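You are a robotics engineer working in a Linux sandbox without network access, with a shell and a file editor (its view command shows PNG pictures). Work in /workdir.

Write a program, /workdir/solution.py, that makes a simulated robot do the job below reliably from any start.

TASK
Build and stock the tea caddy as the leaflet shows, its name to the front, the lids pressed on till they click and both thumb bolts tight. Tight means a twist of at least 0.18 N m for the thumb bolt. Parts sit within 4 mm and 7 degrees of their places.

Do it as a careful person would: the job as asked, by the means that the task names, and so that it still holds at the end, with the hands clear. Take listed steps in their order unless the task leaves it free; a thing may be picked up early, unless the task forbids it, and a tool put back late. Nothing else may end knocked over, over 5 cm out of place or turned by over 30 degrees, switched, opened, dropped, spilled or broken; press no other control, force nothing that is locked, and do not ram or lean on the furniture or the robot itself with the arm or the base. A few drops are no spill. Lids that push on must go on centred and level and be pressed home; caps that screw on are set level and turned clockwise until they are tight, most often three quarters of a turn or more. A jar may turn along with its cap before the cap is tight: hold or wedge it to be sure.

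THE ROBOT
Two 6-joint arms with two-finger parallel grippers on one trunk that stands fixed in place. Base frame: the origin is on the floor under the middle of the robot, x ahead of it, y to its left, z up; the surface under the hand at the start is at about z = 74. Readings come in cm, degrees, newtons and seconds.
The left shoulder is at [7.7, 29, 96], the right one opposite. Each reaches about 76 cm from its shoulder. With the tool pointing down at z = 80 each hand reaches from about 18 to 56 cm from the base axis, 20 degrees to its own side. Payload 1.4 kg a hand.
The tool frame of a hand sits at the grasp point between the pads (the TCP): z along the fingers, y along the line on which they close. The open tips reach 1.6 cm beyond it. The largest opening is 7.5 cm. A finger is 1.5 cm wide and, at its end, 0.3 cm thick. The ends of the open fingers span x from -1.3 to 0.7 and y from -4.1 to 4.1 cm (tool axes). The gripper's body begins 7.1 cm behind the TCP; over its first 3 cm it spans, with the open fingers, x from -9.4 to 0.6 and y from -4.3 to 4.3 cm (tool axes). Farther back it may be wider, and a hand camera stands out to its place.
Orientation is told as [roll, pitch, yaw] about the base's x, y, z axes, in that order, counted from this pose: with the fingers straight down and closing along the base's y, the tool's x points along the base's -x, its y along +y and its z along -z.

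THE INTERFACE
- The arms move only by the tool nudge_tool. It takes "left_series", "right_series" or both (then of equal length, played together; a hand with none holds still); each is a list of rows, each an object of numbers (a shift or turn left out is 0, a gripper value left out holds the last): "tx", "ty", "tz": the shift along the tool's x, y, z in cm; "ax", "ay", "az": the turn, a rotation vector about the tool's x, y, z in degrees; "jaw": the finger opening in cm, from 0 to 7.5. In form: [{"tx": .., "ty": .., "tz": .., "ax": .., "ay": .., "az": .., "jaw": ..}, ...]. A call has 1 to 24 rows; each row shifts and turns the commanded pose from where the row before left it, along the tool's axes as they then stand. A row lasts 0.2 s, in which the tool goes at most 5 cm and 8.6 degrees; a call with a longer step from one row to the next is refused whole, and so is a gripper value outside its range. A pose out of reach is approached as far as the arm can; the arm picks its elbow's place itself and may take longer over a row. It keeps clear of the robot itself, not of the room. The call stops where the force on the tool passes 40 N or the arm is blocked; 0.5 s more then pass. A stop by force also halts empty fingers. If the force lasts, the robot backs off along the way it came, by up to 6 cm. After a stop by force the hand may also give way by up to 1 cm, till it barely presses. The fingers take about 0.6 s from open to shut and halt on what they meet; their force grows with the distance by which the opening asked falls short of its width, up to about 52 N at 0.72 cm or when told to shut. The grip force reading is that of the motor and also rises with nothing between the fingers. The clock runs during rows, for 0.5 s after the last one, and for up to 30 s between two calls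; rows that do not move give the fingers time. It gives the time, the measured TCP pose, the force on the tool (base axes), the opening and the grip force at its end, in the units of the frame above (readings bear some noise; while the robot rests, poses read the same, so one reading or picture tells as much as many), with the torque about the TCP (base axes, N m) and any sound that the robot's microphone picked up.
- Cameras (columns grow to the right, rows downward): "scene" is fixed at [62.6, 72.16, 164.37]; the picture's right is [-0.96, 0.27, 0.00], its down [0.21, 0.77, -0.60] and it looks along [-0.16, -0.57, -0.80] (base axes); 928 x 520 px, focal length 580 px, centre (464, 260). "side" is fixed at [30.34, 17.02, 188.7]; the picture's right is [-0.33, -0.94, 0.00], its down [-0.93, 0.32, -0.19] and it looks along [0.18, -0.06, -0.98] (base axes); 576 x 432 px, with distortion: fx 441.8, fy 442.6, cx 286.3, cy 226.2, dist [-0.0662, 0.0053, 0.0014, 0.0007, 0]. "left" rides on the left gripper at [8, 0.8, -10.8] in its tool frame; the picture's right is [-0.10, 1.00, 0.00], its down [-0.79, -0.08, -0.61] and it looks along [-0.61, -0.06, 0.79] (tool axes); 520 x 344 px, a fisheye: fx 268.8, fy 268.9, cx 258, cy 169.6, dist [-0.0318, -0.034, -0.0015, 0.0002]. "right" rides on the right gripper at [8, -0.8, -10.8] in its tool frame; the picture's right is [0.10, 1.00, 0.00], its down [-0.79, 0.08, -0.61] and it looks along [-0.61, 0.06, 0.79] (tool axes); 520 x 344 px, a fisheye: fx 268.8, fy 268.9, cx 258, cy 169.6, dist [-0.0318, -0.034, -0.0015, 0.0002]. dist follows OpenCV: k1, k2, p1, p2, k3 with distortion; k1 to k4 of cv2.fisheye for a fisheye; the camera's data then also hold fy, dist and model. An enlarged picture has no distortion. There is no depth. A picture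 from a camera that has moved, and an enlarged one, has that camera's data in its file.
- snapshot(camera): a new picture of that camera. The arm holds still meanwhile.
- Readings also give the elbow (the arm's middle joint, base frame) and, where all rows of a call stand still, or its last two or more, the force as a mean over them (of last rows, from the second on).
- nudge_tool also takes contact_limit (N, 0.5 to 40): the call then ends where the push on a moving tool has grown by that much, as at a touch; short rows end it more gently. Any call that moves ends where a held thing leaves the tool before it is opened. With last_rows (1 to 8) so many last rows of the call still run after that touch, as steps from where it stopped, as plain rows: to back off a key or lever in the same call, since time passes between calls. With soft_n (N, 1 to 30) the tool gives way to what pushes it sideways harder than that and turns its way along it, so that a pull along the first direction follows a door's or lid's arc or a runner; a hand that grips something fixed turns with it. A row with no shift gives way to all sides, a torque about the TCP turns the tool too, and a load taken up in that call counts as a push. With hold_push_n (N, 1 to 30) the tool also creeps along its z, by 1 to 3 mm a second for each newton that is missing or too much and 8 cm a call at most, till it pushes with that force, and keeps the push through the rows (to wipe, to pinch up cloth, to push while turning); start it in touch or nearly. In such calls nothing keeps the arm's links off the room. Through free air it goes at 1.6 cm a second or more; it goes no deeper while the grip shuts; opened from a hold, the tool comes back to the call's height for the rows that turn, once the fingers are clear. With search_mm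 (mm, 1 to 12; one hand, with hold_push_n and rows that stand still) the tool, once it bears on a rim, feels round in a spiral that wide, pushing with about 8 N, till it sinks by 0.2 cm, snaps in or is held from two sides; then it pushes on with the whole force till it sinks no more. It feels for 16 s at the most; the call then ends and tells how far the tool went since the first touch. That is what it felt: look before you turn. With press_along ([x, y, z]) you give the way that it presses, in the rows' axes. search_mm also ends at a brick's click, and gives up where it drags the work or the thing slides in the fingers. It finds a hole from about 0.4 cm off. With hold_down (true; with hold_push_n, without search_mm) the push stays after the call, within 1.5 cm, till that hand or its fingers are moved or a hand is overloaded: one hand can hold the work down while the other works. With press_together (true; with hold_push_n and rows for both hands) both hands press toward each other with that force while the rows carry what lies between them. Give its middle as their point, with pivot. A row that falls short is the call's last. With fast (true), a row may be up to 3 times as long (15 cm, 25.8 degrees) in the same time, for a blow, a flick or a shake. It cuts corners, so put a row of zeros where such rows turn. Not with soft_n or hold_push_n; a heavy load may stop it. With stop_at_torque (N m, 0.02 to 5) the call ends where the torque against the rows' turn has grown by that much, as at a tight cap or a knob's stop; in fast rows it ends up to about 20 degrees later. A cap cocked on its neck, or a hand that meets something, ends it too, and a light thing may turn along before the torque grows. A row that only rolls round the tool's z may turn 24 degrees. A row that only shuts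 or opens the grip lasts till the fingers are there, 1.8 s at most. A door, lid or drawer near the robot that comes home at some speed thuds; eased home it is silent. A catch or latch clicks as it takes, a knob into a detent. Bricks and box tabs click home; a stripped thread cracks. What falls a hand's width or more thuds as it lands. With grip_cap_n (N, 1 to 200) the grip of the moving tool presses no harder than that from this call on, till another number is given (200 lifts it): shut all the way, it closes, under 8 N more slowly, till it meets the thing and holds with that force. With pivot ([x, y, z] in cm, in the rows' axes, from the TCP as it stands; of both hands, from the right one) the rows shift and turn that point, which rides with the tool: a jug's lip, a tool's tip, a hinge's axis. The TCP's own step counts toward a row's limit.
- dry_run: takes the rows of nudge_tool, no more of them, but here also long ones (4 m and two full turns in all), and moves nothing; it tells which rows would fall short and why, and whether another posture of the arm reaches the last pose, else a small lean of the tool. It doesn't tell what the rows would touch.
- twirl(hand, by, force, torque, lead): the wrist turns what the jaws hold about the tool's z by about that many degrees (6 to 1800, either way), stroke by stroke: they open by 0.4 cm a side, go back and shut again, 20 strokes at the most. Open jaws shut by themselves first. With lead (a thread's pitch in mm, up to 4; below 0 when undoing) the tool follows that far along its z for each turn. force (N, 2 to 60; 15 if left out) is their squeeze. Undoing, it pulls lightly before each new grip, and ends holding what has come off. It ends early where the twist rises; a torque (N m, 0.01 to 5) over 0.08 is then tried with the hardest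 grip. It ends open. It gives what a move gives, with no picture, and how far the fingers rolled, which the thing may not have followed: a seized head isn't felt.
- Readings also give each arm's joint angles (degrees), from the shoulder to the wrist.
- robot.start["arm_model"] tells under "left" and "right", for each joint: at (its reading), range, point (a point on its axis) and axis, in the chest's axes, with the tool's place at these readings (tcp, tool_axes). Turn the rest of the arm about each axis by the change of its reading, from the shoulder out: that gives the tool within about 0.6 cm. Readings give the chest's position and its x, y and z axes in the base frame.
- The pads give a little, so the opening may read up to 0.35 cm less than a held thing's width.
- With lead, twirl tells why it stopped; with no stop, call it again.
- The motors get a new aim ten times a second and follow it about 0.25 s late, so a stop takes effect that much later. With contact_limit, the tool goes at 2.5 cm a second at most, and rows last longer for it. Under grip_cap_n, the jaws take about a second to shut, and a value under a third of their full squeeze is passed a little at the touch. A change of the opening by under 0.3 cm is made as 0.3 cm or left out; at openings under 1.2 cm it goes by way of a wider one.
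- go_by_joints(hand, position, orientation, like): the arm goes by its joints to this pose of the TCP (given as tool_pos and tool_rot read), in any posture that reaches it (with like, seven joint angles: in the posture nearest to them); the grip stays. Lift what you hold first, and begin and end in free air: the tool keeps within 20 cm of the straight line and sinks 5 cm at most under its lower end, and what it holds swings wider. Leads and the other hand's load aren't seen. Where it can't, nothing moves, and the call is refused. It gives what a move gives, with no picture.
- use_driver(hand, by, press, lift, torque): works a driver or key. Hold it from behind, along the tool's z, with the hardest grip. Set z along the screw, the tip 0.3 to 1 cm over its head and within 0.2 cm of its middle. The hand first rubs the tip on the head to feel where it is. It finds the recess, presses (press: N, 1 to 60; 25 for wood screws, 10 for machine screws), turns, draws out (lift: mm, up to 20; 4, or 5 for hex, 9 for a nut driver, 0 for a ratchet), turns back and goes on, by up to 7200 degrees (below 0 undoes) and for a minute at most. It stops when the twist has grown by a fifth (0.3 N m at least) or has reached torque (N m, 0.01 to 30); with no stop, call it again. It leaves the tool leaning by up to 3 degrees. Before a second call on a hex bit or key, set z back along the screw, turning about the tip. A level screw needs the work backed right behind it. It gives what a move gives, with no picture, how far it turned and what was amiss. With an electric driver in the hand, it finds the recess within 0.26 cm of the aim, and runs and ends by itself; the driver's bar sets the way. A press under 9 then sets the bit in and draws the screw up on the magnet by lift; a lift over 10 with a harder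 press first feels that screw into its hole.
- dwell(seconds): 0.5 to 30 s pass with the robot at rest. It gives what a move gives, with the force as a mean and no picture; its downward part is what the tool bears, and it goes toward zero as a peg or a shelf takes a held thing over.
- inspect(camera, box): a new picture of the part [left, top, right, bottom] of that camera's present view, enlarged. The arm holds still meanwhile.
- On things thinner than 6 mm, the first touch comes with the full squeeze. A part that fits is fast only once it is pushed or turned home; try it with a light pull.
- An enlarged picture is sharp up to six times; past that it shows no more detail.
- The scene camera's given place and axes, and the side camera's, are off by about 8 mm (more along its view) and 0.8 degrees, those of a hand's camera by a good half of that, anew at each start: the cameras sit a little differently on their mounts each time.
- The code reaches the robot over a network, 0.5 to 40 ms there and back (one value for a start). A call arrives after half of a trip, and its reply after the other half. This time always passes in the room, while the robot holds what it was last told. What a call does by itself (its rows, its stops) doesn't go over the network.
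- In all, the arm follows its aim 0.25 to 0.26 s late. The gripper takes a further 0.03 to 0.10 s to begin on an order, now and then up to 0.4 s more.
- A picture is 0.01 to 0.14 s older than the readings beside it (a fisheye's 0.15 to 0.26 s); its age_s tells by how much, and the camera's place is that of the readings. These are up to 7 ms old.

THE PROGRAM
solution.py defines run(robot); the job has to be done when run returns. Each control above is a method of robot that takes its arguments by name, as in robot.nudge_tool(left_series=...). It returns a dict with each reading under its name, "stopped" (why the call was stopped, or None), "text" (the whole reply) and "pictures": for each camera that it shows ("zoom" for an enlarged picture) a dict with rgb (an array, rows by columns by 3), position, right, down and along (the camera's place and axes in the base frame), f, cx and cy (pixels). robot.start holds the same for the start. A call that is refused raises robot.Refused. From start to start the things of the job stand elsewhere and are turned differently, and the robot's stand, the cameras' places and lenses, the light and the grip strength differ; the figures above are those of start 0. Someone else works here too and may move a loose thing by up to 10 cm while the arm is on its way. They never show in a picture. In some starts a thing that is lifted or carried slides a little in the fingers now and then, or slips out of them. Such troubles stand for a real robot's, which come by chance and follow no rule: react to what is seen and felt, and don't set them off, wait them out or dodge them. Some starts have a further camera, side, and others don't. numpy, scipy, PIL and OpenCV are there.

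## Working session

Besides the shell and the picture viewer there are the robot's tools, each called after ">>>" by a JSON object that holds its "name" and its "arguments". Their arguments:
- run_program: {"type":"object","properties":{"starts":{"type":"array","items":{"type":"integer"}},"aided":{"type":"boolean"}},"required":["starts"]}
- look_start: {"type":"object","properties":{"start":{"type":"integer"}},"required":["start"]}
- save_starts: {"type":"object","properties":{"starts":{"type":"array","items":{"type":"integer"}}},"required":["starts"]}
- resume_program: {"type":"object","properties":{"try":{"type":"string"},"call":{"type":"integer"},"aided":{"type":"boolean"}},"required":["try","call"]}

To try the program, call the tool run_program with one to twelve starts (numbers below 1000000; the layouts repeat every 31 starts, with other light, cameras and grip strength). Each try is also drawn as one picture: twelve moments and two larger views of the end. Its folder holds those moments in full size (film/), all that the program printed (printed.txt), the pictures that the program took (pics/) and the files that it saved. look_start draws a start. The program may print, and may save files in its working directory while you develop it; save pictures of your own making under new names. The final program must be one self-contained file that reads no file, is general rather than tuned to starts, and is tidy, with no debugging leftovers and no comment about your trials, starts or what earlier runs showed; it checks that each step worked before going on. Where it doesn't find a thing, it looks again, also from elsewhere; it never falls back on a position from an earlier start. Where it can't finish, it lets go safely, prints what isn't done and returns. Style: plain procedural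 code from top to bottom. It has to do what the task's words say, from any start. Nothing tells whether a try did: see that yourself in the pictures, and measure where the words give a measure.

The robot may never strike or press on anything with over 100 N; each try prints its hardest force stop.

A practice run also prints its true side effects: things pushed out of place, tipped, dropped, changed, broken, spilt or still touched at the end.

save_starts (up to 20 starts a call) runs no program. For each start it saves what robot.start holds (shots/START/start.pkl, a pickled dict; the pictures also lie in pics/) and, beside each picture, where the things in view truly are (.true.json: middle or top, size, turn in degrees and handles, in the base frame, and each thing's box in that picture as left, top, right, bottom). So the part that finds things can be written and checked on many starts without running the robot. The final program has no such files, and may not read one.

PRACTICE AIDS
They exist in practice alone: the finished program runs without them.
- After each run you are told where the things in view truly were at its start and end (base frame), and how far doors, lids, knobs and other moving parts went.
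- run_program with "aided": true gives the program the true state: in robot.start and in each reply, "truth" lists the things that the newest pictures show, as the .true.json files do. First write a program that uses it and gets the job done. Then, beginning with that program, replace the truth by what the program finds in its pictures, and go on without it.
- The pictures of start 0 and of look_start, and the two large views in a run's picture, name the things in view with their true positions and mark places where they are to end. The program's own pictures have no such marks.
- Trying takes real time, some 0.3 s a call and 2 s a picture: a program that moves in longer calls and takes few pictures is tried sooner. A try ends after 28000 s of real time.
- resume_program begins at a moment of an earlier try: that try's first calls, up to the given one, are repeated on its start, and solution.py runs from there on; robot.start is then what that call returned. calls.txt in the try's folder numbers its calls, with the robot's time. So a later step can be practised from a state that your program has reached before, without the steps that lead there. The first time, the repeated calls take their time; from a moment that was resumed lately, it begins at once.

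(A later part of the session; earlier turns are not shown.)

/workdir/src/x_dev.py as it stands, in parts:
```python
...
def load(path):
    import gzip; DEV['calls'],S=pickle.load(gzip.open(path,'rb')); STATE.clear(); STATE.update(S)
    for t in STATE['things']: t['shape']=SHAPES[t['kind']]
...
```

```bash
cd /workdir; cat src/e_motion.py src/f_find.py
```

```text
# ---------------------------------------------------------------- moving the arms

# How far each joint's command has to lead before friction lets the joint follow.
FRICTION = np.array([0.22, 0.85, 0.52, 0.35, 0.36, 0.3])


def rows_through(start, poses):
    rows = []
    for pose in poses:
        step = between(start, pose)
        count = int(max(1, np.ceil(norm(step[:3]) / 4.9), np.ceil(norm(step[3:]) / 8.4)))
        for i in range(count):
            shift = rot(step[3:] * i / count).T @ step[:3]
            rows.append(dict(zip(("tx", "ty", "tz", "ax", "ay", "az"), map(float, np.r_[shift, step[3:]] / count))))
        start = pose
    return rows


def send(hand, poses, jaw=None, **options):
    """Commands the poses, a row each. False if the arm was stopped or fell short."""
    rows = rows_through(hand["aim"], poses)
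    if jaw is not None:
        rows[0]["jaw"] = float(np.clip(jaw, 0, 7.5))
    hand["aim"] = poses[-1]
    for first in range(0, len(rows), 24):
        reply = STATE["robot"].nudge_tool(**{hand["side"] + "_series": rows[first:first + 24]}, **options)
        take_readings(reply)
        if reply["stopped"] or "out of reach" in reply["text"]:
            hand.update(aim=hand["on"]["read"], adrift=True)
            return False
    return True


def drive(hand, path, touching=False, jaw=None, **options):
    """Takes the hand through these true poses, leading each joint by its friction.

    Unless it is touching something, where the joints come to rest also tells where the command really lies.
    """
    side, arm = hand["side"], hand["on"]
    q = start = arm["q"]
    way, poses = np.zeros(6), []
    for T in path:
        target = np.clip(joints_for(hand, T), LOWEST, HIGHEST)
        moving = np.abs(target - q) > 0.08
        way, q = np.where(moving, np.sign(target - q), way), np.where(moving, target, q)
        poses.append(forward(np.clip(q + way * FRICTION, LOWEST - 0.9, HIGHEST + 0.9), side))
    if not send(hand, poses + poses[-1:], jaw, **options):
        return False
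    if touching:
        return True
    if norm(hand["T"][:3, 3] - path[-1][:3, 3]) > 1.5 and not hand["adrift"]:
        return False
    trust = 0.9 if hand["adrift"] else 0.7 if norm(q - start) > 15 else 0.45
    hand.update(aim=forward(inverse(hand["aim"], side) + trust * (arm["q"] - q), side), adrift=False)
    return True


def line(A, B, step=1.0, turn=4.0):
    """Poses on the straight way from A to B."""
    motion = between(A, B)
    count = int(max(1, np.ceil(norm(motion[:3]) / step), np.ceil(norm(motion[3:]) / turn)))
    return [A @ screw(motion * (i + 1) / count) for i in range(count)]


def settle(hand, T, points=((0, 0, 0),), within=0.08, tries=4):
    """Corrects the hand till these points (in its frame) are where they would be with the hand at T."""
    for _ in range(tries):
        miss = carry(hand["T"], points) - carry(T, points)
        if norm(miss * [1, 1, 0.4]).max() < within:
            return True
        drive(hand, line(hand["T"], T))
    return norm((carry(hand["T"], points) - carry(T, points)) * [1, 1, 0.4]).max() < within


def press(hand, force, rows=3, **options):
    """Pushes straight down with this force."""
    take_readings(STATE["robot"].nudge_tool(**{hand["side"] + "_series": [{"tz": 0.0}] * rows}, hold_push_n=force,
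                                            press_along=(-hand["T"][2, :3]).tolist(), **options))
    hand.update(aim=hand["on"]["read"], adrift=True)


def set_jaw(hand, opening, **options):
    send(hand, [hand["aim"]], opening, **options)


def swing(hand, A, B, step=3.5):
    """Poses from A to B on an arc round the arm's foot, easing in and out."""
    foot, ends = FOOT * [1, SIDE[hand["side"]], 0], []
    for T in (A, B):
        out, (yaw, tilt, roll) = T[:3, 3] - foot, tool_angles(T)
        ends.append(np.array([norm(out[:2]), heading(out), out[2], wrap(yaw - heading(out)), tilt, roll]))
    change = ends[1] - ends[0]
    length = norm([change[0], np.radians(change[1]) * max(ends[0][0], ends[1][0]), change[2]])
    count = int(max(length / step, norm([change[1] + change[3], change[4], change[5]]) / 6.5)) + 3
    speed = np.minimum(np.minimum(np.arange(count), np.arange(count)[::-1]) + 0.6, 2)
    poses = []
    for part in np.cumsum(speed) / speed.sum():
        radius, turn, z, yaw, tilt, roll = ends[0] + part * change
        poses.append(tool(foot + rot([0, 0, turn]) @ [radius, 0, z], turn + yaw, tilt, roll))
    return poses


# ---------------------------------------------------------------- finding things

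GRID_STEP = 0.8
GRID = np.stack(np.meshgrid(np.arange(12, 92, GRID_STEP), np.arange(-72, 76, GRID_STEP), [TABLE], indexing="ij"),
                -1)[:, :, 0]


def likeness(a, b):
    """How alike two colours are (0 to 1), going more by hue than by brightness."""
    d = np.log(np.asarray(a) + 0.06) - np.log(np.asarray(b) + 0.06)
    return np.exp(-0.5 * (((d[..., 0] - d[..., 1]) / 0.17) ** 2 + ((d[..., 2] - d[..., 1]) / 0.27) ** 2
                          + (d.mean(-1) / 0.45) ** 2))


def with_riders(thing):
    return [thing] + [rider for other in STATE["things"] if other["on"] is thing for rider in with_riders(other)]


def corners_of(thing, grow=0.0):
    model = thing["shape"]
    return carry(thing["T"], list(itertools.product(*zip(model["low"] - grow, model["high"] + grow))))


def colour_fit(view, group, scene):
    """How well the picture has the things' colours, how well the table's round them, and how much of them shows."""
    eye = view["camera"]["T"][:3, 3]
    corners = np.vstack([corners_of(thing, 1.2) for thing in group])
    low, high = corners.min(0), corners.max(0)
    P = low + (high - low) * np.random.default_rng(0).random((900, 3))
    uv, rays = project(view, P), unit(P - eye)
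    _, paint, owner = cast(group + scene, eye, rays)
    like = likeness(sample(view["image"], uv[None])[0], paint)
    usable = in_picture(view, uv) & np.isfinite(like)
    on_it, round_it = usable & (owner >= 0) & (owner < len(group)), usable & (owner < 0)
    whole = np.isfinite(cast(group, eye, rays)[1][:, 0]) & (cast(group, eye, rays)[2] >= 0)
    return (like[on_it].sum() / max(on_it.sum(), 1), like[round_it].sum() / max(round_it.sum(), 1),
            on_it.sum() / max(whole.sum(), 1))


def mark_of(thing):
    """The point of a thing round which a picture shows most of its colour."""
    height = thing["shape"]["high"][2]
    return np.array({"stand": (0, 5.5, 0.75 * height), "sugar": (0, 0, height)}.get(thing["kind"], (0, 0, 0.4 * height)))


def patches(view, thing, scene, near):
    """Places on the table where the picture has a patch of the thing's colour and size, with the patch's heading."""
    model, eye = thing["shape"], view["camera"]["T"][:3, 3]
    size = model["high"] - model["low"]
    white = thing["kind"] == "sugar"
    P = GRID + UP * mark_of(thing)[2]
    uv = project(view, P)
    image = sample(view["image"], uv)
    free = in_picture(view, uv) & (norm(GRID - near[0]) < near[1] + size[0] if near else True)
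    free[free] = cast(scene, eye, unit(P[free] - eye))[2] < 0
    like = (free * likeness(image, 0.85 * np.array(COLOUR[model["solids"][0]["colour"]]))).astype(np.float32)
    if white:
        # On the white table this carton stands out only by its bright top.
        level = cv2.morphologyEx(image.mean(-1), cv2.MORPH_CLOSE, np.ones((3, 3)))
        ring = cv2.dilate(level, cv2.circle(np.zeros((15, 15), np.uint8), (7, 7), 7, 1))
        like *= np.clip((level - cv2.blur(ring, (3, 3))) / 0.15 + 0.2, 0, 1)
    half = int((size[:2].max() / 2 + 4.5) / GRID_STEP)
    offsets = GRID_STEP * np.stack(np.meshgrid(*[np.arange(-half, half + 1)] * 2, [0], indexing="ij"), -1)[:, :, 0]
    yaws = np.arange(0, 180, 10) if size[0] > 1.5 * size[1] else [0]
    scores = []
    for yaw in yaws:
        beyond = (np.abs(offsets @ rot([0, 0, yaw])) - size / 2).max(-1)
        core, rim = beyond < 0.3, (beyond > 2.5) & (beyond < 4.2)
        scores.append(cv2.filter2D(like, -1, (core / core.sum() - rim / rim.sum()).astype(np.float32)))
    best, spots = np.max(scores, axis=0), []
    while len(spots) < (8 if white else 5) and best.max() > 0.07:
        at = np.unravel_index(best.argmax(), best.shape)
        spots.append((GRID[at], yaws[np.argmax([score[at] for score in scores])] if len(yaws) > 1 else None))
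        best[norm(GRID - GRID[at]) < max(4, 0.4 * size[0])] = 0
    return spots


def guesses(view, thing, scene, near):
    """Poses at which the thing's edges roughly show in the view, with a score for each."""
    found_poses, symmetry = [], thing["shape"]["symmetry"]
    members = [(inv(thing["T"]) @ rider["T"], rider["shape"]) for rider in with_riders(thing)]
    shifts = np.array([(x, y, 0) for x in np.arange(-3.6, 3.7, 0.6) for y in np.arange(-3.6, 3.7, 0.6)])
    for spot, yaw in patches(view, thing, scene, near):
        blur = int(np.clip(round(0.3 * view["focal"][0] / norm(spot - view["camera"]["T"][:3, 3])), 1, 5))
        tried = []
        for turn in np.arange(0, max(symmetry, 1), 15) if yaw is None else yaw + np.array([-5, 0, 5]):
            T = spin(turn, spot) @ frame(mark_of(thing) * [-1, -1, 0])
            group = [dict(T=T @ local, shape=model) for local, model in members]
            found = edges(view, group, group + scene)
            amount = found["weight"].sum()
            if amount > 2:
                found = thinned(found, 70)
                score = agreement(view, found, edge_points(group, found) + shifts[:, None], blur)
                tried.append((score.max(), amount, frame(shifts[score.argmax()]) @ T))
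        tried.sort(key=lambda guess: -guess[0] * guess[1] ** 0.5)
        found_poses += [(score, T) for score, _, T in tried[:2 if symmetry == 360 else 1]]
    return found_poses


def try_pose(thing, T, view, scene):
    """Fits the thing to the view from about T. Gives how much the picture then looks like it (0 to 1)."""
    group = with_riders(thing)
    put(thing, T, None, sliding(1.0, 6 if thing["shape"]["symmetry"] else 0))
    seek(view, group, group + scene)
    tally = fit([view], group, group + scene, (4, 3))
    colour, table, shown = colour_fit(view, group, scene)
    return support(tally) * min(colour / 0.45, 1) * min(table / 0.55, 1) * min(shown / 0.7, 1)


def find(thing, views, near=None):
    """Looks for a thing anywhere on the table, or within a (point, radius). True if it is found."""
    scene = whole_scene(with_riders(thing))
    ranked = sorted(((score, T, view) for view in views for score, T in guesses(view, thing, scene, near)),
                    key=lambda guess: -guess[0])
    before, best, after = remember(), 0.72, None
    for _, T, view in ranked[:4]:
        score = try_pose(thing, T, view, scene)
        if score > best:
            best, after = score, remember()
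        recall(before)
        if best > 0.85:
            break
    if after:
        recall(after)
        for member in with_riders(thing):
            member.update(known=True, lost=False)
    return bool(after)


def backdrop(but=()):
    """The things that stand where they were last seen."""
    held = [rider for hand in STATE["hands"].values() if hand["holds"] for rider in with_riders(hand["holds"])]
    return [thing for thing in known(list(but) + held) if not thing["lost"]]


def register(view, but=()):
    """Fits the standing things to a new view, and marks those that are gone. False if the view would not fit."""
    things, scene, before = backdrop(but), whole_scene(), remember()
    if not things:
        return False
    seek(view, things, scene)
    tally = fit([view], things, scene)
    if tally[1].sum() < 10 or support(tally) < 0.5:
        recall(before)
        return False
    view["camera"]["placed"] = True
    for thing, borne, due in zip(things, *tally[:, 0]):
        if thing["on"] is None and due > 10 and borne < 0.25 * due:
            thing["lost"] = True
    return True


def calibrate_camera(hand, views):
    """Finds where a hand's camera sits from the outline of the open fingers in its pictures."""
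    fingers = [new_body("fingers", np.eye(4), hand, shape=finger_shape(hand["opening"]))]
    before, tries = remember(), []
    for view in views:
        seek(view, fingers, fingers)
        tries.append((support(fit(views, fingers, fingers, (4, 3, 3))), remember()))
        recall(before)
    score, after = max(tries, key=lambda attempt: attempt[0])
    recall(after)
    return score
```

```bash
cd /workdir; cat src/g_plan.py src/h_look.py
```

```text
# ---------------------------------------------------------------- planning grips and routes

# For each part: its width between the fingers, how low on it the fingertips go, and the places along it to hold.
GRIPS = {"long divider": (0.5, 1.1, (0, -3, 3, -6, 6, -9, 9)), "short divider": (0.5, 1.1, (-2.6, 2.6, -3.4, 3.4)),
         "lid": (1.8, 1.05, (0,)), "post": (2.2, 7.2, (0,)), "bar": (3.4, 0.45, (0, -3, 3, -6, 6, -9, 9)),
         "bolt": (2.6, BOLT_LENGTH - 0.3, (0,)), **{kind: (5.1, 3.1, (0,)) for kind in CARTONS},
         **{kind: (5.1, 5.4, (0,)) for kind in TINS + ("beaker",)}}
PAD = np.array([-0.2, 0, 0.8])
HOVER = 0.7


def grip_pose(tilt, along, tips):
    """The hand's pose in a part's frame."""
    G = tool((along, 0, 0), 0, tilt) @ frame(-PAD)
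    return raised(G, tips - carry(G, [p for s in FINGER[:4] for p in finger_section(s, 0, 1)])[:, 2].min())


def loose_opening(thing):
    return max(GRIPS[thing["kind"]][0] + 0.6, 1.6)


def gripper_points(opening):
    """Points on the gripper, each with the room that it needs round it."""
    points = []
    for z in np.r_[1.65:-3.2:-0.45, -3.2:-6.4:-1.0]:
        back, front, thick = [np.interp(-z, [-s[0] for s in FINGER], [s[i] for s in FINGER]) for i in (1, 2, 3)]
        room = 0.08 + 0.06 * (1.65 - z)
        for part in np.linspace(0, 1, int((front - back) / (0.4 + room)) + 2):
            points += [(back + part * (front - back), sign * (opening / 2 + y), z, room)
                       for sign in (-1, 1) for y in (0, 0.3 + part * (thick - 0.3))]
    points += [(x, y, z, 1.0) for x in np.linspace(-9.4, 0.6, 7) for y in np.linspace(-4.3, 4.3, 6) for z in (-7.1, -9)]
    points += [(x, y, z, 2.4) for x, z in ((8, -10.8), (8, -12.5), (4, -12.5)) for y in (-0.8, 0.8)]
    return np.array(points + [(-4.4, 0, -13, 5.5), (-4.4, 0, -17, 5.5)])


def clearance(poses, points, scene):
    """The least room, up to 2.5 cm, between the points (carried through the poses) and the table or the things."""
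    P, room = np.vstack([carry(T, points[:, :3]) for T in poses]), np.tile(points[:, 3], len(poses))
    least = min(2.5, (P[:, 2] - TABLE - room).min())
    for thing in scene:
        Q, model = carry(inv(thing["T"]), P), thing["shape"]
        near = np.maximum(model["low"] - Q, Q - model["high"]).max(1) - room < least
        for solid in model["solids"] if near.any() else ():
            gap = (Q[near] @ solid["normals"].T - solid["limits"]).max(1)
            if solid["radius"]:
                gap = np.maximum(gap, norm(Q[near, :2] - solid["centre"]) - solid["radius"])
            least = min(least, (gap - room[near]).min())
    return least


def strain(hand, T):
    """How awkward a pose is for the arm; infinite if it is out of reach or nearly so."""
    q = joints_for(hand, T)
    room = np.minimum(q - LOWEST, HIGHEST - q) * [1, 1, 0.45, 1, 1, 1]
    return (4 / room ** 1.5).sum() * 3 + abs(q[5]) / 300 if room.min() > 3 else np.inf


def stance(hand, poses, rise, opening, scene):
    """The best of these hand poses to come down on from rise above, with its cost."""
    options = [(strain(hand, T), T) for T in poses]
    options = [(max(cost, strain(hand, raised(T, rise))), T) for cost, T in options if cost < np.inf]
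    points, best = gripper_points(opening), (np.inf, None)
    for cost, T in sorted(options, key=lambda option: option[0]):
        if cost >= best[0]:
            break
        if clearance([raised(T, height) for height in (0, 1, 2.5, rise)], points, scene) > 0:
            cost += 0.6 * max(0, 1 - clearance([raised(T, 2)], points, scene))
            best = min(best, (cost, T), key=lambda option: option[0])
    return best


def alike(thing, T):
    """The poses that come to the same for this thing."""
    return [T @ spin(turn) for turn in range(0, 360, thing["shape"]["symmetry"] or 15)]


def nearby(T, but):
    return [thing for thing in known(but) if np.min(norm(corners_of(thing) - T[:3, 3])) < 34]


def pick_stance(hand, thing, T, sunk, G):
    width, tips, _ = GRIPS[thing["kind"]]
    rise = max(sunk + 1.5, thing["shape"]["high"][2] - tips + 1.5)
    return stance(hand, [pose @ G for pose in alike(thing, T)], rise, min(width + 2, 7.5),
                  nearby(T, [thing]) + [dict(T=T, shape=thing["shape"])])


def place_stance(hand, thing, T, sunk, G):
    """Like stance, but it may let go of a part a little early where the fingers have no room; gives that too."""
    for early in (0, 0.6, 1.2, 1.7) if sunk > 2 and thing["kind"] in CARTONS + TINS + ("beaker",) else (0,):
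        cost, H = stance(hand, [raised(pose, early) @ G for pose in alike(thing, T)], sunk + HOVER + 1 - early,
                         loose_opening(thing), nearby(T, [thing]))
        if H is not None:
            return cost + 0.5 * early, H, early
    return np.inf, None, 0


def plan_move(thing, start, end):
    """The cheapest way to take a thing in one go from start to end, each a (pose, depth): cost, hand, grip pose."""
    _, tips, places = GRIPS[thing["kind"]]
    best = (np.inf, None, None)
    grips = sorted((abs(tilt - 10) / 35 + abs(along) / 9, tilt, along) for tilt in range(-30, 70, 5) for along in places)
    for cost, tilt, along in grips:
        G = grip_pose(tilt, along, tips)
        for hand in STATE["hands"].values():
            foot = FOOT * [1, SIDE[hand["side"]], 1]
            if cost < best[0] and max(norm((T[:3, 3] - foot)[:2]) for T, _ in (start, end)) < 74 + abs(along):
                taking, H = pick_stance(hand, thing, *start, G)
                if cost + taking < best[0]:
                    total = cost + taking + place_stance(hand, thing, *end, G)[0]
                    best = min(best, (total, hand, H), key=lambda option: option[0])
    return best


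def free_spots(thing):
    """Free places on the table to put a thing down for the other hand, the handiest first."""
    others = known([thing])
    spots = np.array([(x, y, TABLE) for x in np.arange(STATE["front"] + 3.5, things_of("tray")[0]["T"][0, 3] + 6, 2)
                      for y in np.arange(-36, 37, 2)])
    room = np.full(len(spots), 9.0)
    for other in others:
        Q, model = carry(inv(other["T"]), spots), other["shape"]
        room = np.minimum(room, norm((Q - np.clip(Q, model["low"], model["high"]))[:, :2]))
    far = np.maximum(*[norm((spots - FOOT * [1, sign, 1])[:, :2]) for sign in (-1, 1)])
    merit = np.where(room > thing["shape"]["high"][0] + 2.2, room - 0.8 * np.maximum(far - 46, 0), -np.inf)
    chosen = []
    while len(chosen) < 6 and merit.max() > -np.inf:
        chosen.append(spots[merit.argmax()])
        merit[norm(spots - chosen[-1]) < 5] = -np.inf
    return chosen


def within_reach(hand, T, most_x=np.inf):
    """The pose drawn in toward the arm's foot as far as it has to be."""
    inward = unit((FOOT * [1, SIDE[hand["side"]], 1] - T[:3, 3]) * [1, 1, 0])
    for pull in range(30):
        drawn = frame(pull * inward) @ T
        if drawn[0, 3] < most_x and joint_room(joints_for(hand, drawn)) > 2:
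            return drawn
    return T


def route(hand, goal):
    """The lowest way to the goal that is clear: up, round in front of the leaflet, and down."""
    held, start = hand["holds"], hand["T"]
    points = gripper_points(hand["opening"])
    if held:
        surface = carry(held["local"], outline(held["shape"], np.array([50.0, 0, 0]), 0.8)[0])
        points = np.r_[points, np.c_[surface, np.full(len(surface), 0.3)]]
    scene = known(with_riders(held) if held else ()) + [STATE["hands"][OTHER[hand["side"]]]]
    tray = things_of("tray")[0]
    most_x = tray["T"][0, 3] + 9 if tray["known"] else np.inf
    best = (-np.inf, None)
    for height in np.arange(min(start[2, 3], goal[2, 3]), 114, 2):
        above = [raised(T, max(0, height - T[2, 3])) for T in (start, goal)]
        ends = [within_reach(hand, T) for T in above]
        inner = [within_reach(hand, T, most_x) for T in ends]
        across = (line(ends[0], inner[0], 3) + [within_reach(hand, T, most_x) for T in swing(hand, *inner)]
                  + line(inner[1], ends[1], 3))
        up, down = line(start, ends[0], 2) + ends[:1], ends[1:] + line(ends[1], goal, 2)
        if min(joint_room(joints_for(hand, T)) for T in across) > 0:
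            room = min(clearance(ends[:1] + across, points, scene), clearance(up + down, points, scene) + 1.6)
            best = max(best, (room, up + across + down), key=lambda option: option[0])
            if room > 1.3:
                break
    return best[1]


# ---------------------------------------------------------------- looking round

# Poses of the left hand (mirrored for the right) from which its camera overlooks the table: place, yaw, tilt.
LOOKOUTS = (((22, 44, 104), 15, 15), ((30, 36, 102), -50, 33), ((33, 17, 98), -15, 5), ((38, 38, 96), 20, 15))
SEARCH_ORDER = ("tray", "bar", "long rack", "short rack", "stand", "creamer", "cocoa", "beaker", "black tea",
                "green tea", "camomile", "coffee", "sugar", "lid", "post")


def lookout(hand, number):
    (x, y, z), yaw, tilt = LOOKOUTS[number]
    return tool((x, y * SIDE[hand["side"]], z), yaw * SIDE[hand["side"]], tilt)


def travel(hand, goal, jaw=None):
    hand["parked"] = False
    path = route(hand, goal)
    return path is not None and drive(hand, path, jaw=jaw)


def missing():
    return [thing for kind in SEARCH_ORDER for thing in things_of(kind)
            if thing["on"] is None and (thing["lost"] or not thing["known"])]


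def search(views):
    """Fits the known things to new views, and looks in them for the things that are missing."""
    tray = things_of("tray")[0]
    if not tray["known"] and not find(tray, views):
        return
    views = [view for view in views if register(view)]
    for thing in missing():
        find(thing, views, (thing["T"][:3, 3], 13) if thing["known"] else None)


def fixed_views():
    return [take_view(name) for name in STATE["cameras"] if name not in SIDE]


def survey(wanted=None, rounds=2):
    """Looks over the table from the lookouts till everything (or the wanted thing) is found."""
    hands = [hand for hand in STATE["hands"].values() if not hand["holds"]]
    for count in range(rounds * len(LOOKOUTS)):
        views = []
        for hand in hands:
            travel(hand, frame((0, 0, -3 * (count // len(LOOKOUTS)))) @ lookout(hand, count % len(LOOKOUTS)), 7.5)
        for hand in hands:
            camera = STATE["cameras"][hand["side"]]
            earlier = camera["whole"]
            views.append(take_view(hand["side"]))
            if not camera.get("calibrated"):
                camera["calibrated"] = calibrate_camera(hand, [earlier, views[-1]]) > 0.65
        search(views + (fixed_views() if count < 2 else []))
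        if (wanted["known"] and not wanted["lost"]) if wanted else (count >= 2 and not missing()):
            return True
    return False


def park(hand):
    """Takes a hand out of the way, to where its camera watches the tray."""
    if not hand["parked"]:
        hand["parked"] = travel(hand, lookout(hand, 1), 7.5)
        search([take_view(hand["side"])])


def side_views(hand, focus):
    """Enlarged pictures of these points from the two other cameras that see most of them."""
    scene, ranked = whole_scene(), []
    for name, camera in STATE["cameras"].items():
        eye = camera["T"][:3, 3]
        if name != hand["side"] and camera["placed"] and (name not in SIDE or STATE["hands"][name]["parked"]):
            depth, _, owner = cast(scene, eye, unit(focus - eye))
            open_view = (depth > norm(focus - eye) - 4) & in_picture(camera["whole"], project(camera["whole"], focus))
            open_view &= np.array(["rows" in scene[k] and scene[k]["kind"] != "hand" or k < 0 for k in owner])
            ranked.append((open_view.mean() + 0.1 * (name in SIDE), name))
    views = [take_view(name, focus) for seen, name in sorted(ranked, reverse=True)[:2] if seen > 0.5]
    return [view for view in views if view]


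def look(hand, thing, focus=None):
    """Measures a thing with the hand's camera, and with focus from the side too. Gives how well it is borne out."""
    views = [take_view(hand["side"])] + (side_views(hand, focus) if focus is not None else [])
    group = [member for member in with_riders(thing) if member["known"]]
    views = [view for view in views if register(view, group) or view is views[0]]
    scene, before = whole_scene(), remember()
    while True:
        seek(max(views, key=lambda view: edges(view, group, scene)["weight"].sum()), group, scene)
        tally = fit(views, group, scene)
        borne = [support(tally[:, number]) for number in range(len(views))]
        if len(views) == 1 or min(borne[1:]) > 0.45:
            return support(tally)
        views.pop(1 + int(np.argmin(borne[1:])))
        recall(before)
```

```bash
cd /workdir; cat src/i_handle.py src/x_dev.py; cat src/e2.py e2.py 2>/dev/null
```

```text
# ---------------------------------------------------------------- picking up and putting down

def foot_points(thing):
    """The corners of a thing's underside, in its own frame."""
    low, high = thing["shape"]["low"], thing["shape"]["high"]
    if not thing["shape"]["symmetry"]:
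        return np.zeros((1, 3))
    return np.array([(x, y, 0) for x in (low[0], high[0]) for y in (low[1], high[1])])


def play(thing, shift, turn, tip=0.0):
    """The doubt about a thing that may have shifted and turned a little."""
    return np.array([shift, shift, shift if tip else 0, tip, tip, turn if thing["shape"]["symmetry"] else 0])


def sight(hand, thing):
    """Measures a thing that is about to be picked up. False if it isn't where it was."""
    base = thing
    while base["on"]:
        base = base["on"]
    before, T = remember(), thing["T"]
    loosen(base, play(base, 0.3, 2))
    if base is not thing:
        loosen(thing, play(thing, 0.05, 0.3, 0.5))
    if look(hand, base) > 0.45 and norm(thing["T"][:3, 3] - T[:3, 3]) < 2:
        return True
    recall(before)
    base["lost"] = True
    if not find(base, [STATE["cameras"][hand["side"]]["whole"]], (base["T"][:3, 3], 13)):
        survey(base)
    return False


def take_hold(hand, thing):
    """Shuts the fingers on a thing, which then rides with the hand. False if the opening isn't the thing's width."""
    width = GRIPS[thing["kind"]][0]
    set_jaw(hand, 0, grip_cap_n=30 if width > 5 else 200)
    if not max(width - 0.5, 0.08) < hand["opening"] < width + 0.4:
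        return False
    # The fingers centre the thing and square it up between them.
    local, pad = inv(hand["T"]) @ thing["T"], carry(inv(thing["T"]) @ hand["T"], PAD)
    if thing["shape"]["symmetry"]:
        across = local[:3, np.abs(local[1, :2]).argmax()]
        local[:3, :3] = rot(np.degrees(np.cross(across * np.sign(across[1]), [0, 1, 0]))) @ local[:3, :3]
    middle = carry(inv(hand["T"]) @ thing["T"], pad * [1 if GRIPS[thing["kind"]][2][1:] else 0, 0, 1])
    local[:3, 3] = middle * [1, 0, 1] - local[:3, :3] @ (pad * [1 if GRIPS[thing["kind"]][2][1:] else 0, 0, 1])
    put(thing, hand["T"] @ local, hand, np.array([0.15, 0.1, 0.15, 0.7, 1.2, 0.7]), hand["T"] @ frame(PAD))
    hand["holds"] = thing
    return True


def let_go(hand, on, T, doubt):
    """Opens the fingers a little; the thing is then taken to be at T."""
    thing = hand["holds"]
    set_jaw(hand, loose_opening(thing))
    hand["holds"] = None
    put(thing, T, on, doubt)


def pick(hand, thing, H):
    """Picks a thing up with the hand at about H, and lifts it clear."""
    width, tips, _ = GRIPS[thing["kind"]]
    G, clear = inv(thing["T"]) @ H, thing["shape"]["high"][2] - tips
    park(STATE["hands"][OTHER[hand["side"]]])
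    if thing["lost"] or norm(between(thing["T"] @ G, H)[:3]) > 2:
        return False
    for height in (clear + 6, clear + 1):
        above = within_reach(hand, raised(thing["T"] @ G, height))
        moved = travel(hand, above, min(width + 2, 7.5)) if height > clear + 1 else drive(hand, line(hand["T"], above))
        if not (moved and sight(hand, thing)):
            return False
    H = thing["T"] @ G
    settle(hand, raised(H, clear + 0.6), within=0.15, tries=2)
    drive(hand, line(raised(H, clear + 0.6), H, 0.7))
    if not (settle(hand, H, within=0.15, tries=3) or norm(between(H, hand["T"])[:3]) < 0.4) or not take_hold(hand, thing):
        set_jaw(hand, min(width + 2, 7.5))
        drive(hand, line(hand["T"], raised(H, clear + 1)))
        return False
    drive(hand, line(hand["T"], raised(hand["T"], thing["sunk"] + 1.5), 0.7))
    return look(hand, thing) > 0.4


def seat_pose(seat):
    return seat["on"]["T"] @ seat["local"] if seat["on"] else seat["local"]


def measure_held(hand, slip, from_side=True):
    """Measures how the held thing sits in the fingers, and where the things round it are."""
    thing = hand["holds"]
    loosen(thing, slip * np.array([0.2, 0.04, 0.2, 0.4, 2.5, 0.4]), hand["T"] @ frame(PAD))
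    corners = corners_of(thing, 1.0)
    focus = corners[0] + np.random.default_rng(0).random((40, 3)) @ (corners[[4, 2, 1]] - corners[0])
    focus[:, 2] = np.minimum(focus[:, 2], thing["T"][2, 3] + 5) - 1
    return look(hand, thing, focus if from_side else None)


def held_at(hand, seat, height):
    """The hand's pose that has the held thing so high over its seat."""
    return raised(seat_pose(seat), height) @ inv(hand["holds"]["local"])


def off_seat(thing, seat):
    """How far a thing's underside is off its seat: sideways, and up."""
    feet = foot_points(thing)
    off = carry(thing["T"], feet) - carry(seat_pose(seat), feet)
    return norm(off[:, :2]).max(), off[:, 2].mean()


def insert(hand, seat, early):
    """Lines the held thing up over its seat and lets it down till it is early cm short of home."""
    thing, sunk = hand["holds"], seat["sunk"]
    feet, entered = foot_points(thing), max(sunk - 0.9, early)
    for attempt in range(4):
        for _ in range(3):
            settle(hand, held_at(hand, seat, sunk + 0.4), carry(thing["local"], feet), 0.07, 6)
            measure_held(hand, 0.3, sunk > 0)
            if off_seat(thing, seat)[0] < (0.12 if sunk else 0.4):
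                break
        drive(hand, line(held_at(hand, seat, sunk + 0.4), held_at(hand, seat, entered), 0.35), True)
        if off_seat(thing, seat)[1] > max(sunk - 0.45, entered + 0.35):
            press(hand, 8, search_mm=4)
            measure_held(hand, 1)
        if off_seat(thing, seat)[1] < max(sunk - 0.45, entered + 0.35):
            drive(hand, line(held_at(hand, seat, max(off_seat(thing, seat)[1], early)),
                             held_at(hand, seat, early or -0.4), 0.5), True)
            if off_seat(thing, seat)[1] < early + 0.35:
                return True
        drive(hand, line(hand["T"], held_at(hand, seat, sunk + 0.8)))
        measure_held(hand, 1)
    return False


def place(hand, seat):
    """Puts the held thing into a seat and looks whether it is in. If it won't go in, it stays in the hand."""
    thing = hand["holds"]
    _, H, early = place_stance(hand, thing, seat_pose(seat), seat["sunk"], inv(thing["local"]))
    if H is None:
        return False
    seat = dict(seat, local=seat["local"] @ inv(seat_pose(seat)) @ raised(H, -early) @ thing["local"])
    if not travel(hand, within_reach(hand, held_at(hand, seat, seat["sunk"] + 2.2))):
        return False
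    measure_held(hand, 1, seat["sunk"] > 0)
    if not insert(hand, seat, early):
        return False
    let_go(hand, seat["on"], seat_pose(seat), play(thing, 0.2, 2, 2.0 if seat["sunk"] else 0))
    thing["sunk"] = seat["sunk"]
    drive(hand, line(hand["T"], raised(hand["T"], thing["shape"]["high"][2] - GRIPS[thing["kind"]][1] + 2)))
    borne = look(hand, thing)
    return borne > 0.55 and max(off_seat(thing, seat)) < 0.35


def way_stations(thing, seats):
    """Seats where a thing can be left for a new grip."""
    kind = thing["kind"]
    if kind in ("long divider", "short divider", "bolt"):
        holder, places, sunk = HOLDERS[kind]
        spots = [seat for seat in seats if seat["kind"] == kind]
        spots += [dict(on=things_of(holder)[0], local=local, sunk=sunk) for local in places if kind != "bolt"]
        return [spot for spot in spots
                if all(norm((other["T"] - seat_pose(spot))[:2, 3]) > 1.5 for other in things_of(kind))]
    turn = heading(things_of("tray")[0]["T"][:, 0])
    return [dict(on=None, local=spin(turn, spot), sunk=0) for spot in free_spots(thing)]


def choose_move(seat, seats):
    """The next move toward filling a seat: cost, hand, grip pose, thing, and where it goes."""
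    end = (seat_pose(seat), seat["sunk"])
    things = [thing for thing in known() if thing["kind"] == seat["kind"] and not thing["done"]]
    moves = [(*plan_move(thing, (thing["T"], thing["sunk"]), end), thing, seat) for thing in things]
    for thing in things:
        for spot in way_stations(thing, seats) if min(move[0] for move in moves) > 2.4 else ():
            stop = (seat_pose(spot), spot["sunk"])
            cost, hand, H = plan_move(thing, (thing["T"], thing["sunk"]), stop)
            if cost < np.inf and spot is not seat:
                moves.append((cost + plan_move(thing, stop, end)[0] + (1.2 if spot["sunk"] else 0.6),
                              hand, H, thing, spot))
    return min(moves, key=lambda move: move[0], default=(np.inf,) * 5)


def fill(seat, seats):
    """Brings a part of the right kind into the seat. Gives the part, or None."""
    for _ in range(6):
        cost, hand, H, thing, target = choose_move(seat, seats)
        if cost == np.inf:
            return None
        if pick(hand, thing, H) and place(hand, target) and target is seat:
            thing["done"] = True
            return thing
        if hand["holds"]:
            return None
    return None


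def all_seats():
    """Where the parts go, in the leaflet's order: on what, in which pose there, and how deep that sits."""
    tray = things_of("tray")[0]
    rows = [("long divider", tray, frame((0, 0, FLOOR)), RIM - FLOOR)]
    rows += [("short divider", tray, spin(90, (x, 0, FLOOR)), RIM - FLOOR) for x in (-PITCH, 0, PITCH)]
    for y, kinds in ((-PITCH / 2, CARTONS), (PITCH / 2, TINS + ("beaker",))):
        rows += [(kind, tray, frame(((i - 1.5) * PITCH, y, FLOOR)), RIM - FLOOR) for i, kind in enumerate(kinds)]
    rows += [("lid", things_of(kind)[0], frame((0, 0, TIN_HEIGHT - 0.6)), 0.6) for kind in TINS]
    rows += [("post", tray, frame((x, 0, SOCKET_FLOOR)), RIM - SOCKET_FLOOR) for x in (-SOCKET, SOCKET)]
    rows += [("bar", tray, frame((0, 0, SOCKET_FLOOR + POST_HEIGHT)), 0.3)]
    rows += [("bolt", tray, frame((x, 0, SOCKET_FLOOR)), POST_HEIGHT + BAR_HEIGHT) for x in (-SOCKET, SOCKET)]
    return [dict(kind=kind, on=on, local=local, sunk=sunk) for kind, on, local, sunk in rows]




import pickle, time, os, sys
cv2.setNumThreads(1)
np.set_printoptions(precision=2, suppress=True, linewidth=190)
DEV = dict(calls=0, log=None, n=0, t0=time.time(), truth={})
def drawing(view, things, scene, scale=2, box=None, span=3):
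    im=cv2.resize((255*np.clip(view['image'][...,::-1]/1.3,0,1)**.75).astype(np.uint8),None,fx=scale,fy=scale,interpolation=cv2.INTER_CUBIC)
    e=edges(view,things,scene) if things else dict(uv=[])
    if len(e['uv']):
        off,sure=match(view,e,span)
        for u,n,o,s,w in zip(e['uv'],e['normal'],off,sure,e['weight']):
            t=n[::-1]*(1,-1); col=(0,255,0) if s>.3 and abs(o)<1.1 else (0,0,255)
            a,b=[tuple((((u+k*t*(.5+w)+.5)*scale-.5)*16).astype(int)) for k in (-1,1)]
            cv2.line(im,a,b,col,1,cv2.LINE_AA,4)
    if box is not None:
        u=project(view,box[0]); im=cv2.getRectSubPix(im,(box[1],box[1]),tuple(float(x) for x in (u+.5)*scale))
    return im
def log(*a):
    if DEV['log']: print('%d/%.0f'%(DEV['calls'],STATE['reply']['time']),*a,file=DEV['log'],flush=True)
class Counted:
    def __init__(s,r): s.r=r; s.start=r.start; s.Refused=r.Refused
    def __getattr__(s,n):
        def f(**k):
            DEV['calls']+=1; r=getattr(s.r,n)(**k)
            if r.get('truth'): DEV['truth']=r['truth']
            odd=[l for l in r['text'].split('\n') if l and "joints allow" not in l and not l.startswith(('time','left_','right_','chest'))]
            if n not in('snapshot','inspect') and odd: log('  TEXT',n,' | '.join(odd)[:400])
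            return r
        return f
def mark(name):
    S={k:v for k,v in STATE.items() if k!='robot'}
    keep={n:c['whole'] for n,c in S['cameras'].items()}
    for c in S['cameras'].values():
        w=c['whole']; c['whole']=dict(w,slopes={},light=None,image=np.zeros(w['image'].shape,np.uint8))
    S['reply']={k:v for k,v in S['reply'].items() if k!='pictures'}
    import gzip; pickle.dump((DEV['calls'],S),gzip.open(f'state_{name}.pkl','wb',1))
    for n,c in S['cameras'].items(): c['whole']=keep[n]
    log('MARK',name,'real %.0f'%(time.time()-DEV['t0']))
def load(path):
    import gzip; DEV['calls'],S=pickle.load(gzip.open(path,'rb')); STATE.clear(); STATE.update(S)
    for t in STATE['things']: t['shape']=SHAPES[t['kind']]
def begin(robot,path=None):
    DEV['log']=open('log.txt','w'); os.makedirs('ov',exist_ok=True); r=Counted(robot)
    if path: load(path); STATE['robot']=r; take_readings(robot.start)
    else: set_up(r)
    return r
def in_tray(T):
    D=inv(things_of('tray')[0]['T'])@T; return np.r_[D[:3,3],rvec(rot([0,0,-heading(D[:,0])])@D[:3,:3])[:2],heading(D[:,0])]
def true_in_tray(thing):
    L=DEV['truth']; L=L.get('things',L) if isinstance(L,dict) else L
    tr=[t for t in L if t['name']=='tea caddy']; me=[t for t in L if thing['kind'].split()[0] in t['name']]
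    if not tr or not me: return ''
    t=min(me,key=lambda t:norm(np.array(t['centre'])-thing['T'][:3,3])); tr=tr[0]; yaw=wrap(tr['yaw']+90,180)-90
    return 'true %s yaw %.0f tilt %s'%(rot([0,0,-yaw])@(np.array(t['centre'])-tr['centre'])+[0,0,2-t['size'][2]/2],wrap(t['yaw']-yaw),t['tilt'])
_press=press
def press(hand,force,*a,**o):
    T=hand['T']; _press(hand,force,*a,**o); log('  press',force,o,(hand['T']-T)[:3,3],STATE['reply'][hand['side']+'_ft_force'])
_cm=choose_move
def choose_move(seat,seats):
    m=_cm(seat,seats); log('PLAN',seat['kind'],'%.1f'%m[0],*([m[1]['side'],np.array(tool_angles(m[2])).round(),'direct' if m[4] is seat else seat_pose(m[4])[:3,3]] if m[0]<99 else [])); return m
_fit,_look,_drive,_register,_find=fit,look,drive,register,find
def fit(views,things,scene,*a):
    DEV['last']=(views,_fit(views,things,scene,*a)); return DEV['last'][1]
def register(view,but=()):
    ok=_register(view,but)
    if 'last' in DEV and (not ok or support(DEV['last'][1])<.62): log('  register',[n for n,c in STATE['cameras'].items() if c is view['camera']],ok,'%.2f of %.0f'%(support(DEV['last'][1]),DEV['last'][1][1].sum()))
    return ok
def find(thing,views,near=None):
    T=thing['T']; ok=_find(thing,views,near)
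    if near or not ok: log('  find',thing['kind'],ok,T[:2,3] if near else '',thing['T'][:2,3] if ok else '')
    return ok
def look(hand,thing,focus=None):
    L=thing['local']; s=_look(hand,thing,focus); views,t=DEV['last']; DEV['n']+=1; sc=whole_scene(); names=[]
    for k,v in enumerate(views):
        nm=[n for n,c in STATE['cameras'].items() if c is v['camera']][0]; names.append('%s%.2f/%.0f'%(nm[:2],support(t[:,k]),t[1,k].sum()))
        cv2.imwrite('ov/%03d_%d.jpg'%(DEV['n'],k),drawing(v,known(),sc,2 if k==0 else 1))
    log('look#%d'%DEV['n'],thing['kind'],' '.join(names),'d',between(L,thing['local']),'at',in_tray(thing['T']),true_in_tray(thing) if hand['holds'] or thing['on'] else '')
    return s
def drive(hand,path,touching=False,jaw=None,**o):
    q0=hand['on']['q'].copy(); want=joints_for(hand,path[-1]); ok=_drive(hand,path,touching,jaw,**o)
    log('  drive',hand['side'][0],len(path),'T' if touching else '',ok,'dq',want-q0,'eq',hand['on']['q']-want,'e',(hand['T']-path[-1])[:3,3],'F',np.array(STATE['reply'][hand['side']+'_ft_force']).round(),'o',hand['opening'])
    return ok
def run(robot):
    begin(robot); print('survey',survey()); tray=things_of('tray')[0]
    if tray['T'][1,0]>0: put(tray,tray['T']@spin(180),None,sliding(.3,.5))
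    STATE['front']=min(corners_of(t)[:,0].min() for t in known())
    mark('survey'); seats=all_seats()
    for n in ((8,9,12,13,15,16,17) if tray['T'][1,3]>10 else (15,16,17,19)):
        ok=fill(seats[n],seats); print(seats[n]['kind'],bool(ok),end='; '); mark(n)
        if any(h['holds'] for h in STATE['hands'].values()): return
```

View /workdir/start0/pics/000_scene.png

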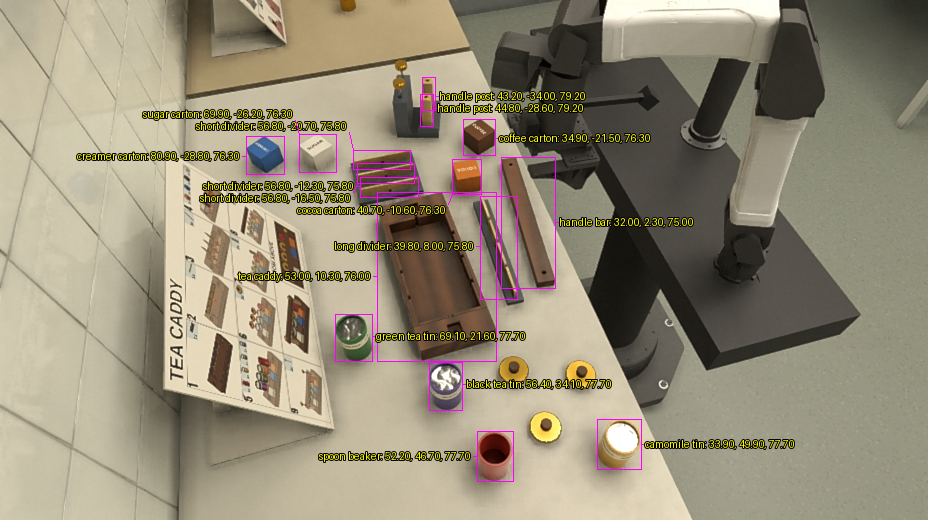

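```bash
cd /workdir; ls runs; ls runs/015_start*/ ; cat t18.py; cat t19.py; cat e3.py; cat mont.py; ls shots/0 shots/0/pics; python3 -c "
import json
d=json.load(open('shots/3/pics/000_scene.true.json'))
d=d['things'] if isinstance(d,dict) else d
for t in d: print(t)
"
```

```text
002_start0
003_start3
004_start1
004_start10
004_start13
004_start14
004_start3
004_start8
005_start0
006_start15
007_start15
008_start15
009_start15
010_start0
010_start1
010_start10
010_start13
010_start14
010_start18
010_start2
010_start3
010_start4
010_start5
010_start6
010_start8
011_start1
011_start4
011_start5
011_start6
012_start1
012_start5
013_start1
014_start1
014_start5
014_start6
015_start6
D.pkl
calls.txt
film
film.png
log.txt
ov
pics
printed.txt
solution.py
import sys,time,pickle,os
exec(open('core.py').read()+open('src/x_dev.py').read())
def seats():
    tray=things_of('tray')[0]; cell=lambda i,y: frame(((i-1.5)*PITCH,y,FLOOR))
    L=[(things_of('long divider')[0],tray,frame((0,0,FLOOR)),2.8,.6)]
    L+=[(t,tray,spin(90,(x,0,FLOOR)),2.8,.6) for t,x in zip(things_of('short divider'),(-PITCH,0,PITCH))]
    L+=[(things_of(k)[0],tray,cell(i,-2.9),2.8,0) for i,k in enumerate(CARTONS)]
    L+=[(things_of(k)[0],tray,cell(i,2.9),2.8,0) for i,k in enumerate(TINS+('beaker',))]
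    L+=[(t,things_of(k)[0],frame((0,0,TIN_HEIGHT-.6)),.6,0) for t,k in zip(things_of('lid'),TINS) if t['known']]
    L+=[(t,tray,frame((x,0,SOCKET_FLOOR)),1.4,2.6) for t,x in zip(things_of('post'),(-SOCKET,SOCKET))]
    L+=[(things_of('bar')[0],tray,frame((0,0,12.2)),.5,0)]
    L+=[(t,tray,frame((x,0,2.6)),11.6,9.6) for t,x in zip(things_of('bolt'),(-SOCKET,SOCKET))]
    return L
for s in sys.argv[1:]:
    STATE.clear(); STATE.update(pickle.load(open(f'tmp/S{s}.pkl','rb'))); STATE['front']=99
    STATE['front']=min(corners_of(t)[:,0].min() for t in known())
    tray=things_of('tray')[0]
    if tray['T'][1,0]>0: put(tray,tray['T']@spin(180),None,sliding(.1,.1))
    msg=s+': '; t0=time.time()
    for th,on,local,sunk,s0 in seats():
        goal=on['T']@local; c,h,H=plan_move(th,(th['T'],s0),(goal,sunk)); msg+=th['kind'][:3]
        if h and c<2.2: msg=msg[:-3]
        elif h: msg+='%s%.1f/%d '%(h['side'][0].upper(),c,lean(H@frame(R=rot([180,0,0]))))
        elif th['kind']=='bolt':
            mid=(tray['T']@frame((SOCKET,0,2.6)),11.6); msg+='[%.1f %.1f] '%(plan_move(th,(th['T'],s0),mid)[0],plan_move(th,mid,(goal,sunk))[0])
        elif 'divider' in th['kind']:
            msg+='['+' '.join('%.1f+%.1f'%(plan_move(th,(th['T'],s0),(tray['T']@spin(90,(x,0,FLOOR)),2.8))[0],plan_move(th,(tray['T']@spin(90,(x,0,FLOOR)),2.8),(goal,sunk))[0]) for x in (0,PITCH) if x>local[0,3])+'] '
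        else:
            o=[(plan_move(th,(th['T'],s0),(spin(0,p),0))[0]+plan_move(th,(spin(0,p),0),(goal,sunk))[0],p) for p in free_spots(th,goal)[:3]]
            c,p=min(o,key=lambda a:a[0]) if o else (-1,np.zeros(3)); msg+='[%.1f@%d,%d%s] '%(c,p[0],p[1],th['T'][:2,3].round() if c>99 else '')
        put(th,goal,on,sliding(.1,.1))
    print(msg,'%.0fs'%(time.time()-t0),flush=True)
import sys,time,pickle,os
exec(open('core.py').read()+open('src/x_dev.py').read())
for s,kind,n,sunk in ((2,'creamer',0,0),(14,'creamer',0,0),(10,'short divider',0,.6),(10,'short divider',1,.6),(10,'short divider',2,.6)):
    STATE.clear(); STATE.update(pickle.load(open(f'tmp/S{s}.pkl','rb'))); STATE['front']=99
    STATE['front']=min(corners_of(t)[:,0].min() for t in known())
    th=things_of(kind)[n]; h=STATE['hands']['right']; print(s,th['T'][:3,3],heading(th['T'][:,0]),[p[:2].round().tolist() for p in free_spots(th,None)] if not sunk else things_of('tray')[0]['T'][:2,3])
    print([(t['kind'],t['T'][:2,3].round().tolist()) for t in known([th]) if norm(t['T'][:3,3]-th['T'][:3,3])<19])
    for along in GRIPS[kind][2][:1]:
      for tilt in range(20,66,5):
        G=grip_pose(tilt,along,GRIPS[kind][1]); r=[]
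        for P in alike(th,th['T']):
            c=strain(h,P@G)
            if c<99:
                pts=gripper_points(GRIPS[kind][0]+2); gaps=[(clearance([P@G],pts,[t]),t['kind']) for t in known()]
                r.append('%.1f %.2f %s'%(c,*min(gaps)))
        print('  ',tilt,r,end='')
    print()
def run(robot):
    import re
    begin(robot); h=STATE['hands']['left']; r=STATE['hands']['right']; send(r,swing(r,r['aim'],lookout(r,0))); D=[]
    for y in (-12,0,15,30,45):
      for z in (77,88,100):
        for yaw,tilt in ((-90,0),(-90,25),(-45,10),(0,0),(0,25),(60,10)):
            A=tool((34,y,z),yaw,tilt); B=tool((6,y,z),yaw,tilt)
            if joint_room(inverse(A,'left'))<2: continue
            rows=[dict(zip(("tx","ty","tz","ax","ay","az"),map(float,between(a,b)))) for a,b in ((h['aim'],A),(A,B))]
            t=robot.dry_run(left_series=rows)['text']; D.append((y,z,yaw,tilt,t))
    pickle.dump(D,open('D.pkl','wb')); print(D[3],D[20])
import sys, cv2, numpy as np
def mont(files, out, cols=2, scale=1.0, label=True):
    ims=[cv2.imread(f) if isinstance(f,str) else f for f in files]
    ims=[cv2.resize(i,None,fx=scale,fy=scale,interpolation=cv2.INTER_AREA if scale<1 else cv2.INTER_CUBIC) for i in ims]
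    h=max(i.shape[0] for i in ims); w=max(i.shape[1] for i in ims)
    rows=(len(ims)+cols-1)//cols
    M=np.zeros((rows*h,cols*w,3),np.uint8)
    for k,i in enumerate(ims):
        i=i.copy()
        if label and isinstance(files[k],str): cv2.putText(i,'/'.join(files[k].split('/')[-3::2]),(3,12),0,0.4,(0,255,255),1)
        M[k//cols*h:k//cols*h+i.shape[0],k%cols*w:k%cols*w+i.shape[1]]=i
    cv2.imwrite(out,M)
if __name__=='__main__':
    mont(sys.argv[4:],sys.argv[1],int(sys.argv[2]),float(sys.argv[3]))
shots/0:
pics
start.pkl

shots/0/pics:
000_left.json
000_left.png
000_left.true.json
000_right.json
000_right.png
000_right.true.json
000_scene.json
000_scene.png
000_scene.true.json
000_side.json
000_side.png
000_side.true.json
{'name': 'tea caddy', 'centre': [49.5, -0.4, 76.0], 'size': [33.0, 13.3, 4.0], 'yaw': 84.0, 'tilt': 0, 'foot_top_z': [74.0, 78.0], 'box': [297, 212, 403, 355]}
{'name': 'long divider', 'centre': [36.0, 0.3, 75.8], 'size': [23.6, 0.5, 2.8], 'yaw': -89.0, 'tilt': 0, 'foot_top_z': [74.4, 77.2], 'box': [427, 228, 439, 327]}
{'name': 'short divider', 'centre': [53.6, -21.6, 75.8], 'size': [0.5, 12.0, 2.8], 'yaw': -85.0, 'tilt': 0, 'foot_top_z': [74.4, 77.2], 'box': [310, 199, 371, 215]}
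{'name': 'short divider', 'centre': [53.9, -25.8, 75.8], 'size': [0.5, 12.0, 2.8], 'yaw': -85.0, 'tilt': 0, 'foot_top_z': [74.4, 77.2], 'box': [310, 187, 370, 203]}
{'name': 'short divider', 'centre': [54.3, -30.0, 75.8], 'size': [0.5, 12.0, 2.8], 'yaw': -85.0, 'tilt': 0, 'foot_top_z': [74.4, 77.2], 'box': [310, 176, 368, 192]}
{'name': 'sugar carton', 'centre': [28.1, -25.5, 76.3], 'size': [5.1, 5.1, 4.6], 'yaw': -110.0, 'tilt': 0, 'foot_top_z': [74.0, 78.6], 'box': [449, 171, 478, 205]}
{'name': 'coffee carton', 'centre': [41.6, -28.7, 76.3], 'size': [5.1, 5.1, 4.6], 'yaw': 94.0, 'tilt': 0, 'foot_top_z': [74.0, 78.6], 'box': [386, 167, 413, 200]}
{'name': 'creamer carton', 'centre': [52.9, -52.2, 76.3], 'size': [5.1, 5.1, 4.6], 'yaw': -55.0, 'tilt': 0, 'foot_top_z': [74.0, 78.6], 'box': [337, 116, 366, 142]}
{'name': 'cocoa carton', 'centre': [33.5, -46.6, 76.3], 'size': [5.1, 5.1, 4.6], 'yaw': -161.0, 'tilt': 0, 'foot_top_z': [74.0, 78.6], 'box': [419, 127, 447, 151]}
{'name': 'black tea tin', 'centre': [47.7, 23.6, 77.7], 'size': [5.1, 5.1, 7.4], 'yaw': 14.0, 'tilt': 0, 'foot_top_z': [74.0, 81.4], 'box': [340, 348, 381, 406]}
{'name': 'green tea tin', 'centre': [61.9, 37.6, 77.7], 'size': [5.1, 5.1, 7.4], 'yaw': -10.0, 'tilt': 0, 'foot_top_z': [74.0, 81.4], 'box': [217, 440, 272, 506]}
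{'name': 'camomile tin', 'centre': [46.0, 37.9, 77.7], 'size': [5.1, 5.1, 7.4], 'yaw': -90.0, 'tilt': 0, 'foot_top_z': [74.0, 81.4], 'box': [348, 432, 393, 498]}
{'name': 'spoon beaker', 'centre': [28.5, 36.3, 77.7], 'size': [5.1, 5.1, 7.4], 'yaw': -89.0, 'tilt': 0, 'foot_top_z': [74.0, 81.4], 'box': [484, 411, 524, 474]}
{'name': 'handle post', 'centre': [52.1, -36.8, 79.2], 'size': [2.2, 2.2, 9.6], 'yaw': -98.0, 'tilt': 0, 'foot_top_z': [74.4, 84.0], 'box': [341, 132, 357, 166]}
{'name': 'handle post', 'centre': [51.3, -42.3, 79.2], 'size': [2.2, 2.2, 9.6], 'yaw': -98.0, 'tilt': 0, 'foot_top_z': [74.4, 84.0], 'box': [346, 120, 361, 153]}
{'name': 'handle bar', 'centre': [26.4, -2.5, 75.0], 'size': [32.4, 3.4, 2.0], 'yaw': -89.0, 'tilt': 0, 'foot_top_z': [74.0, 76.0], 'box': [465, 208, 509, 334]}
```

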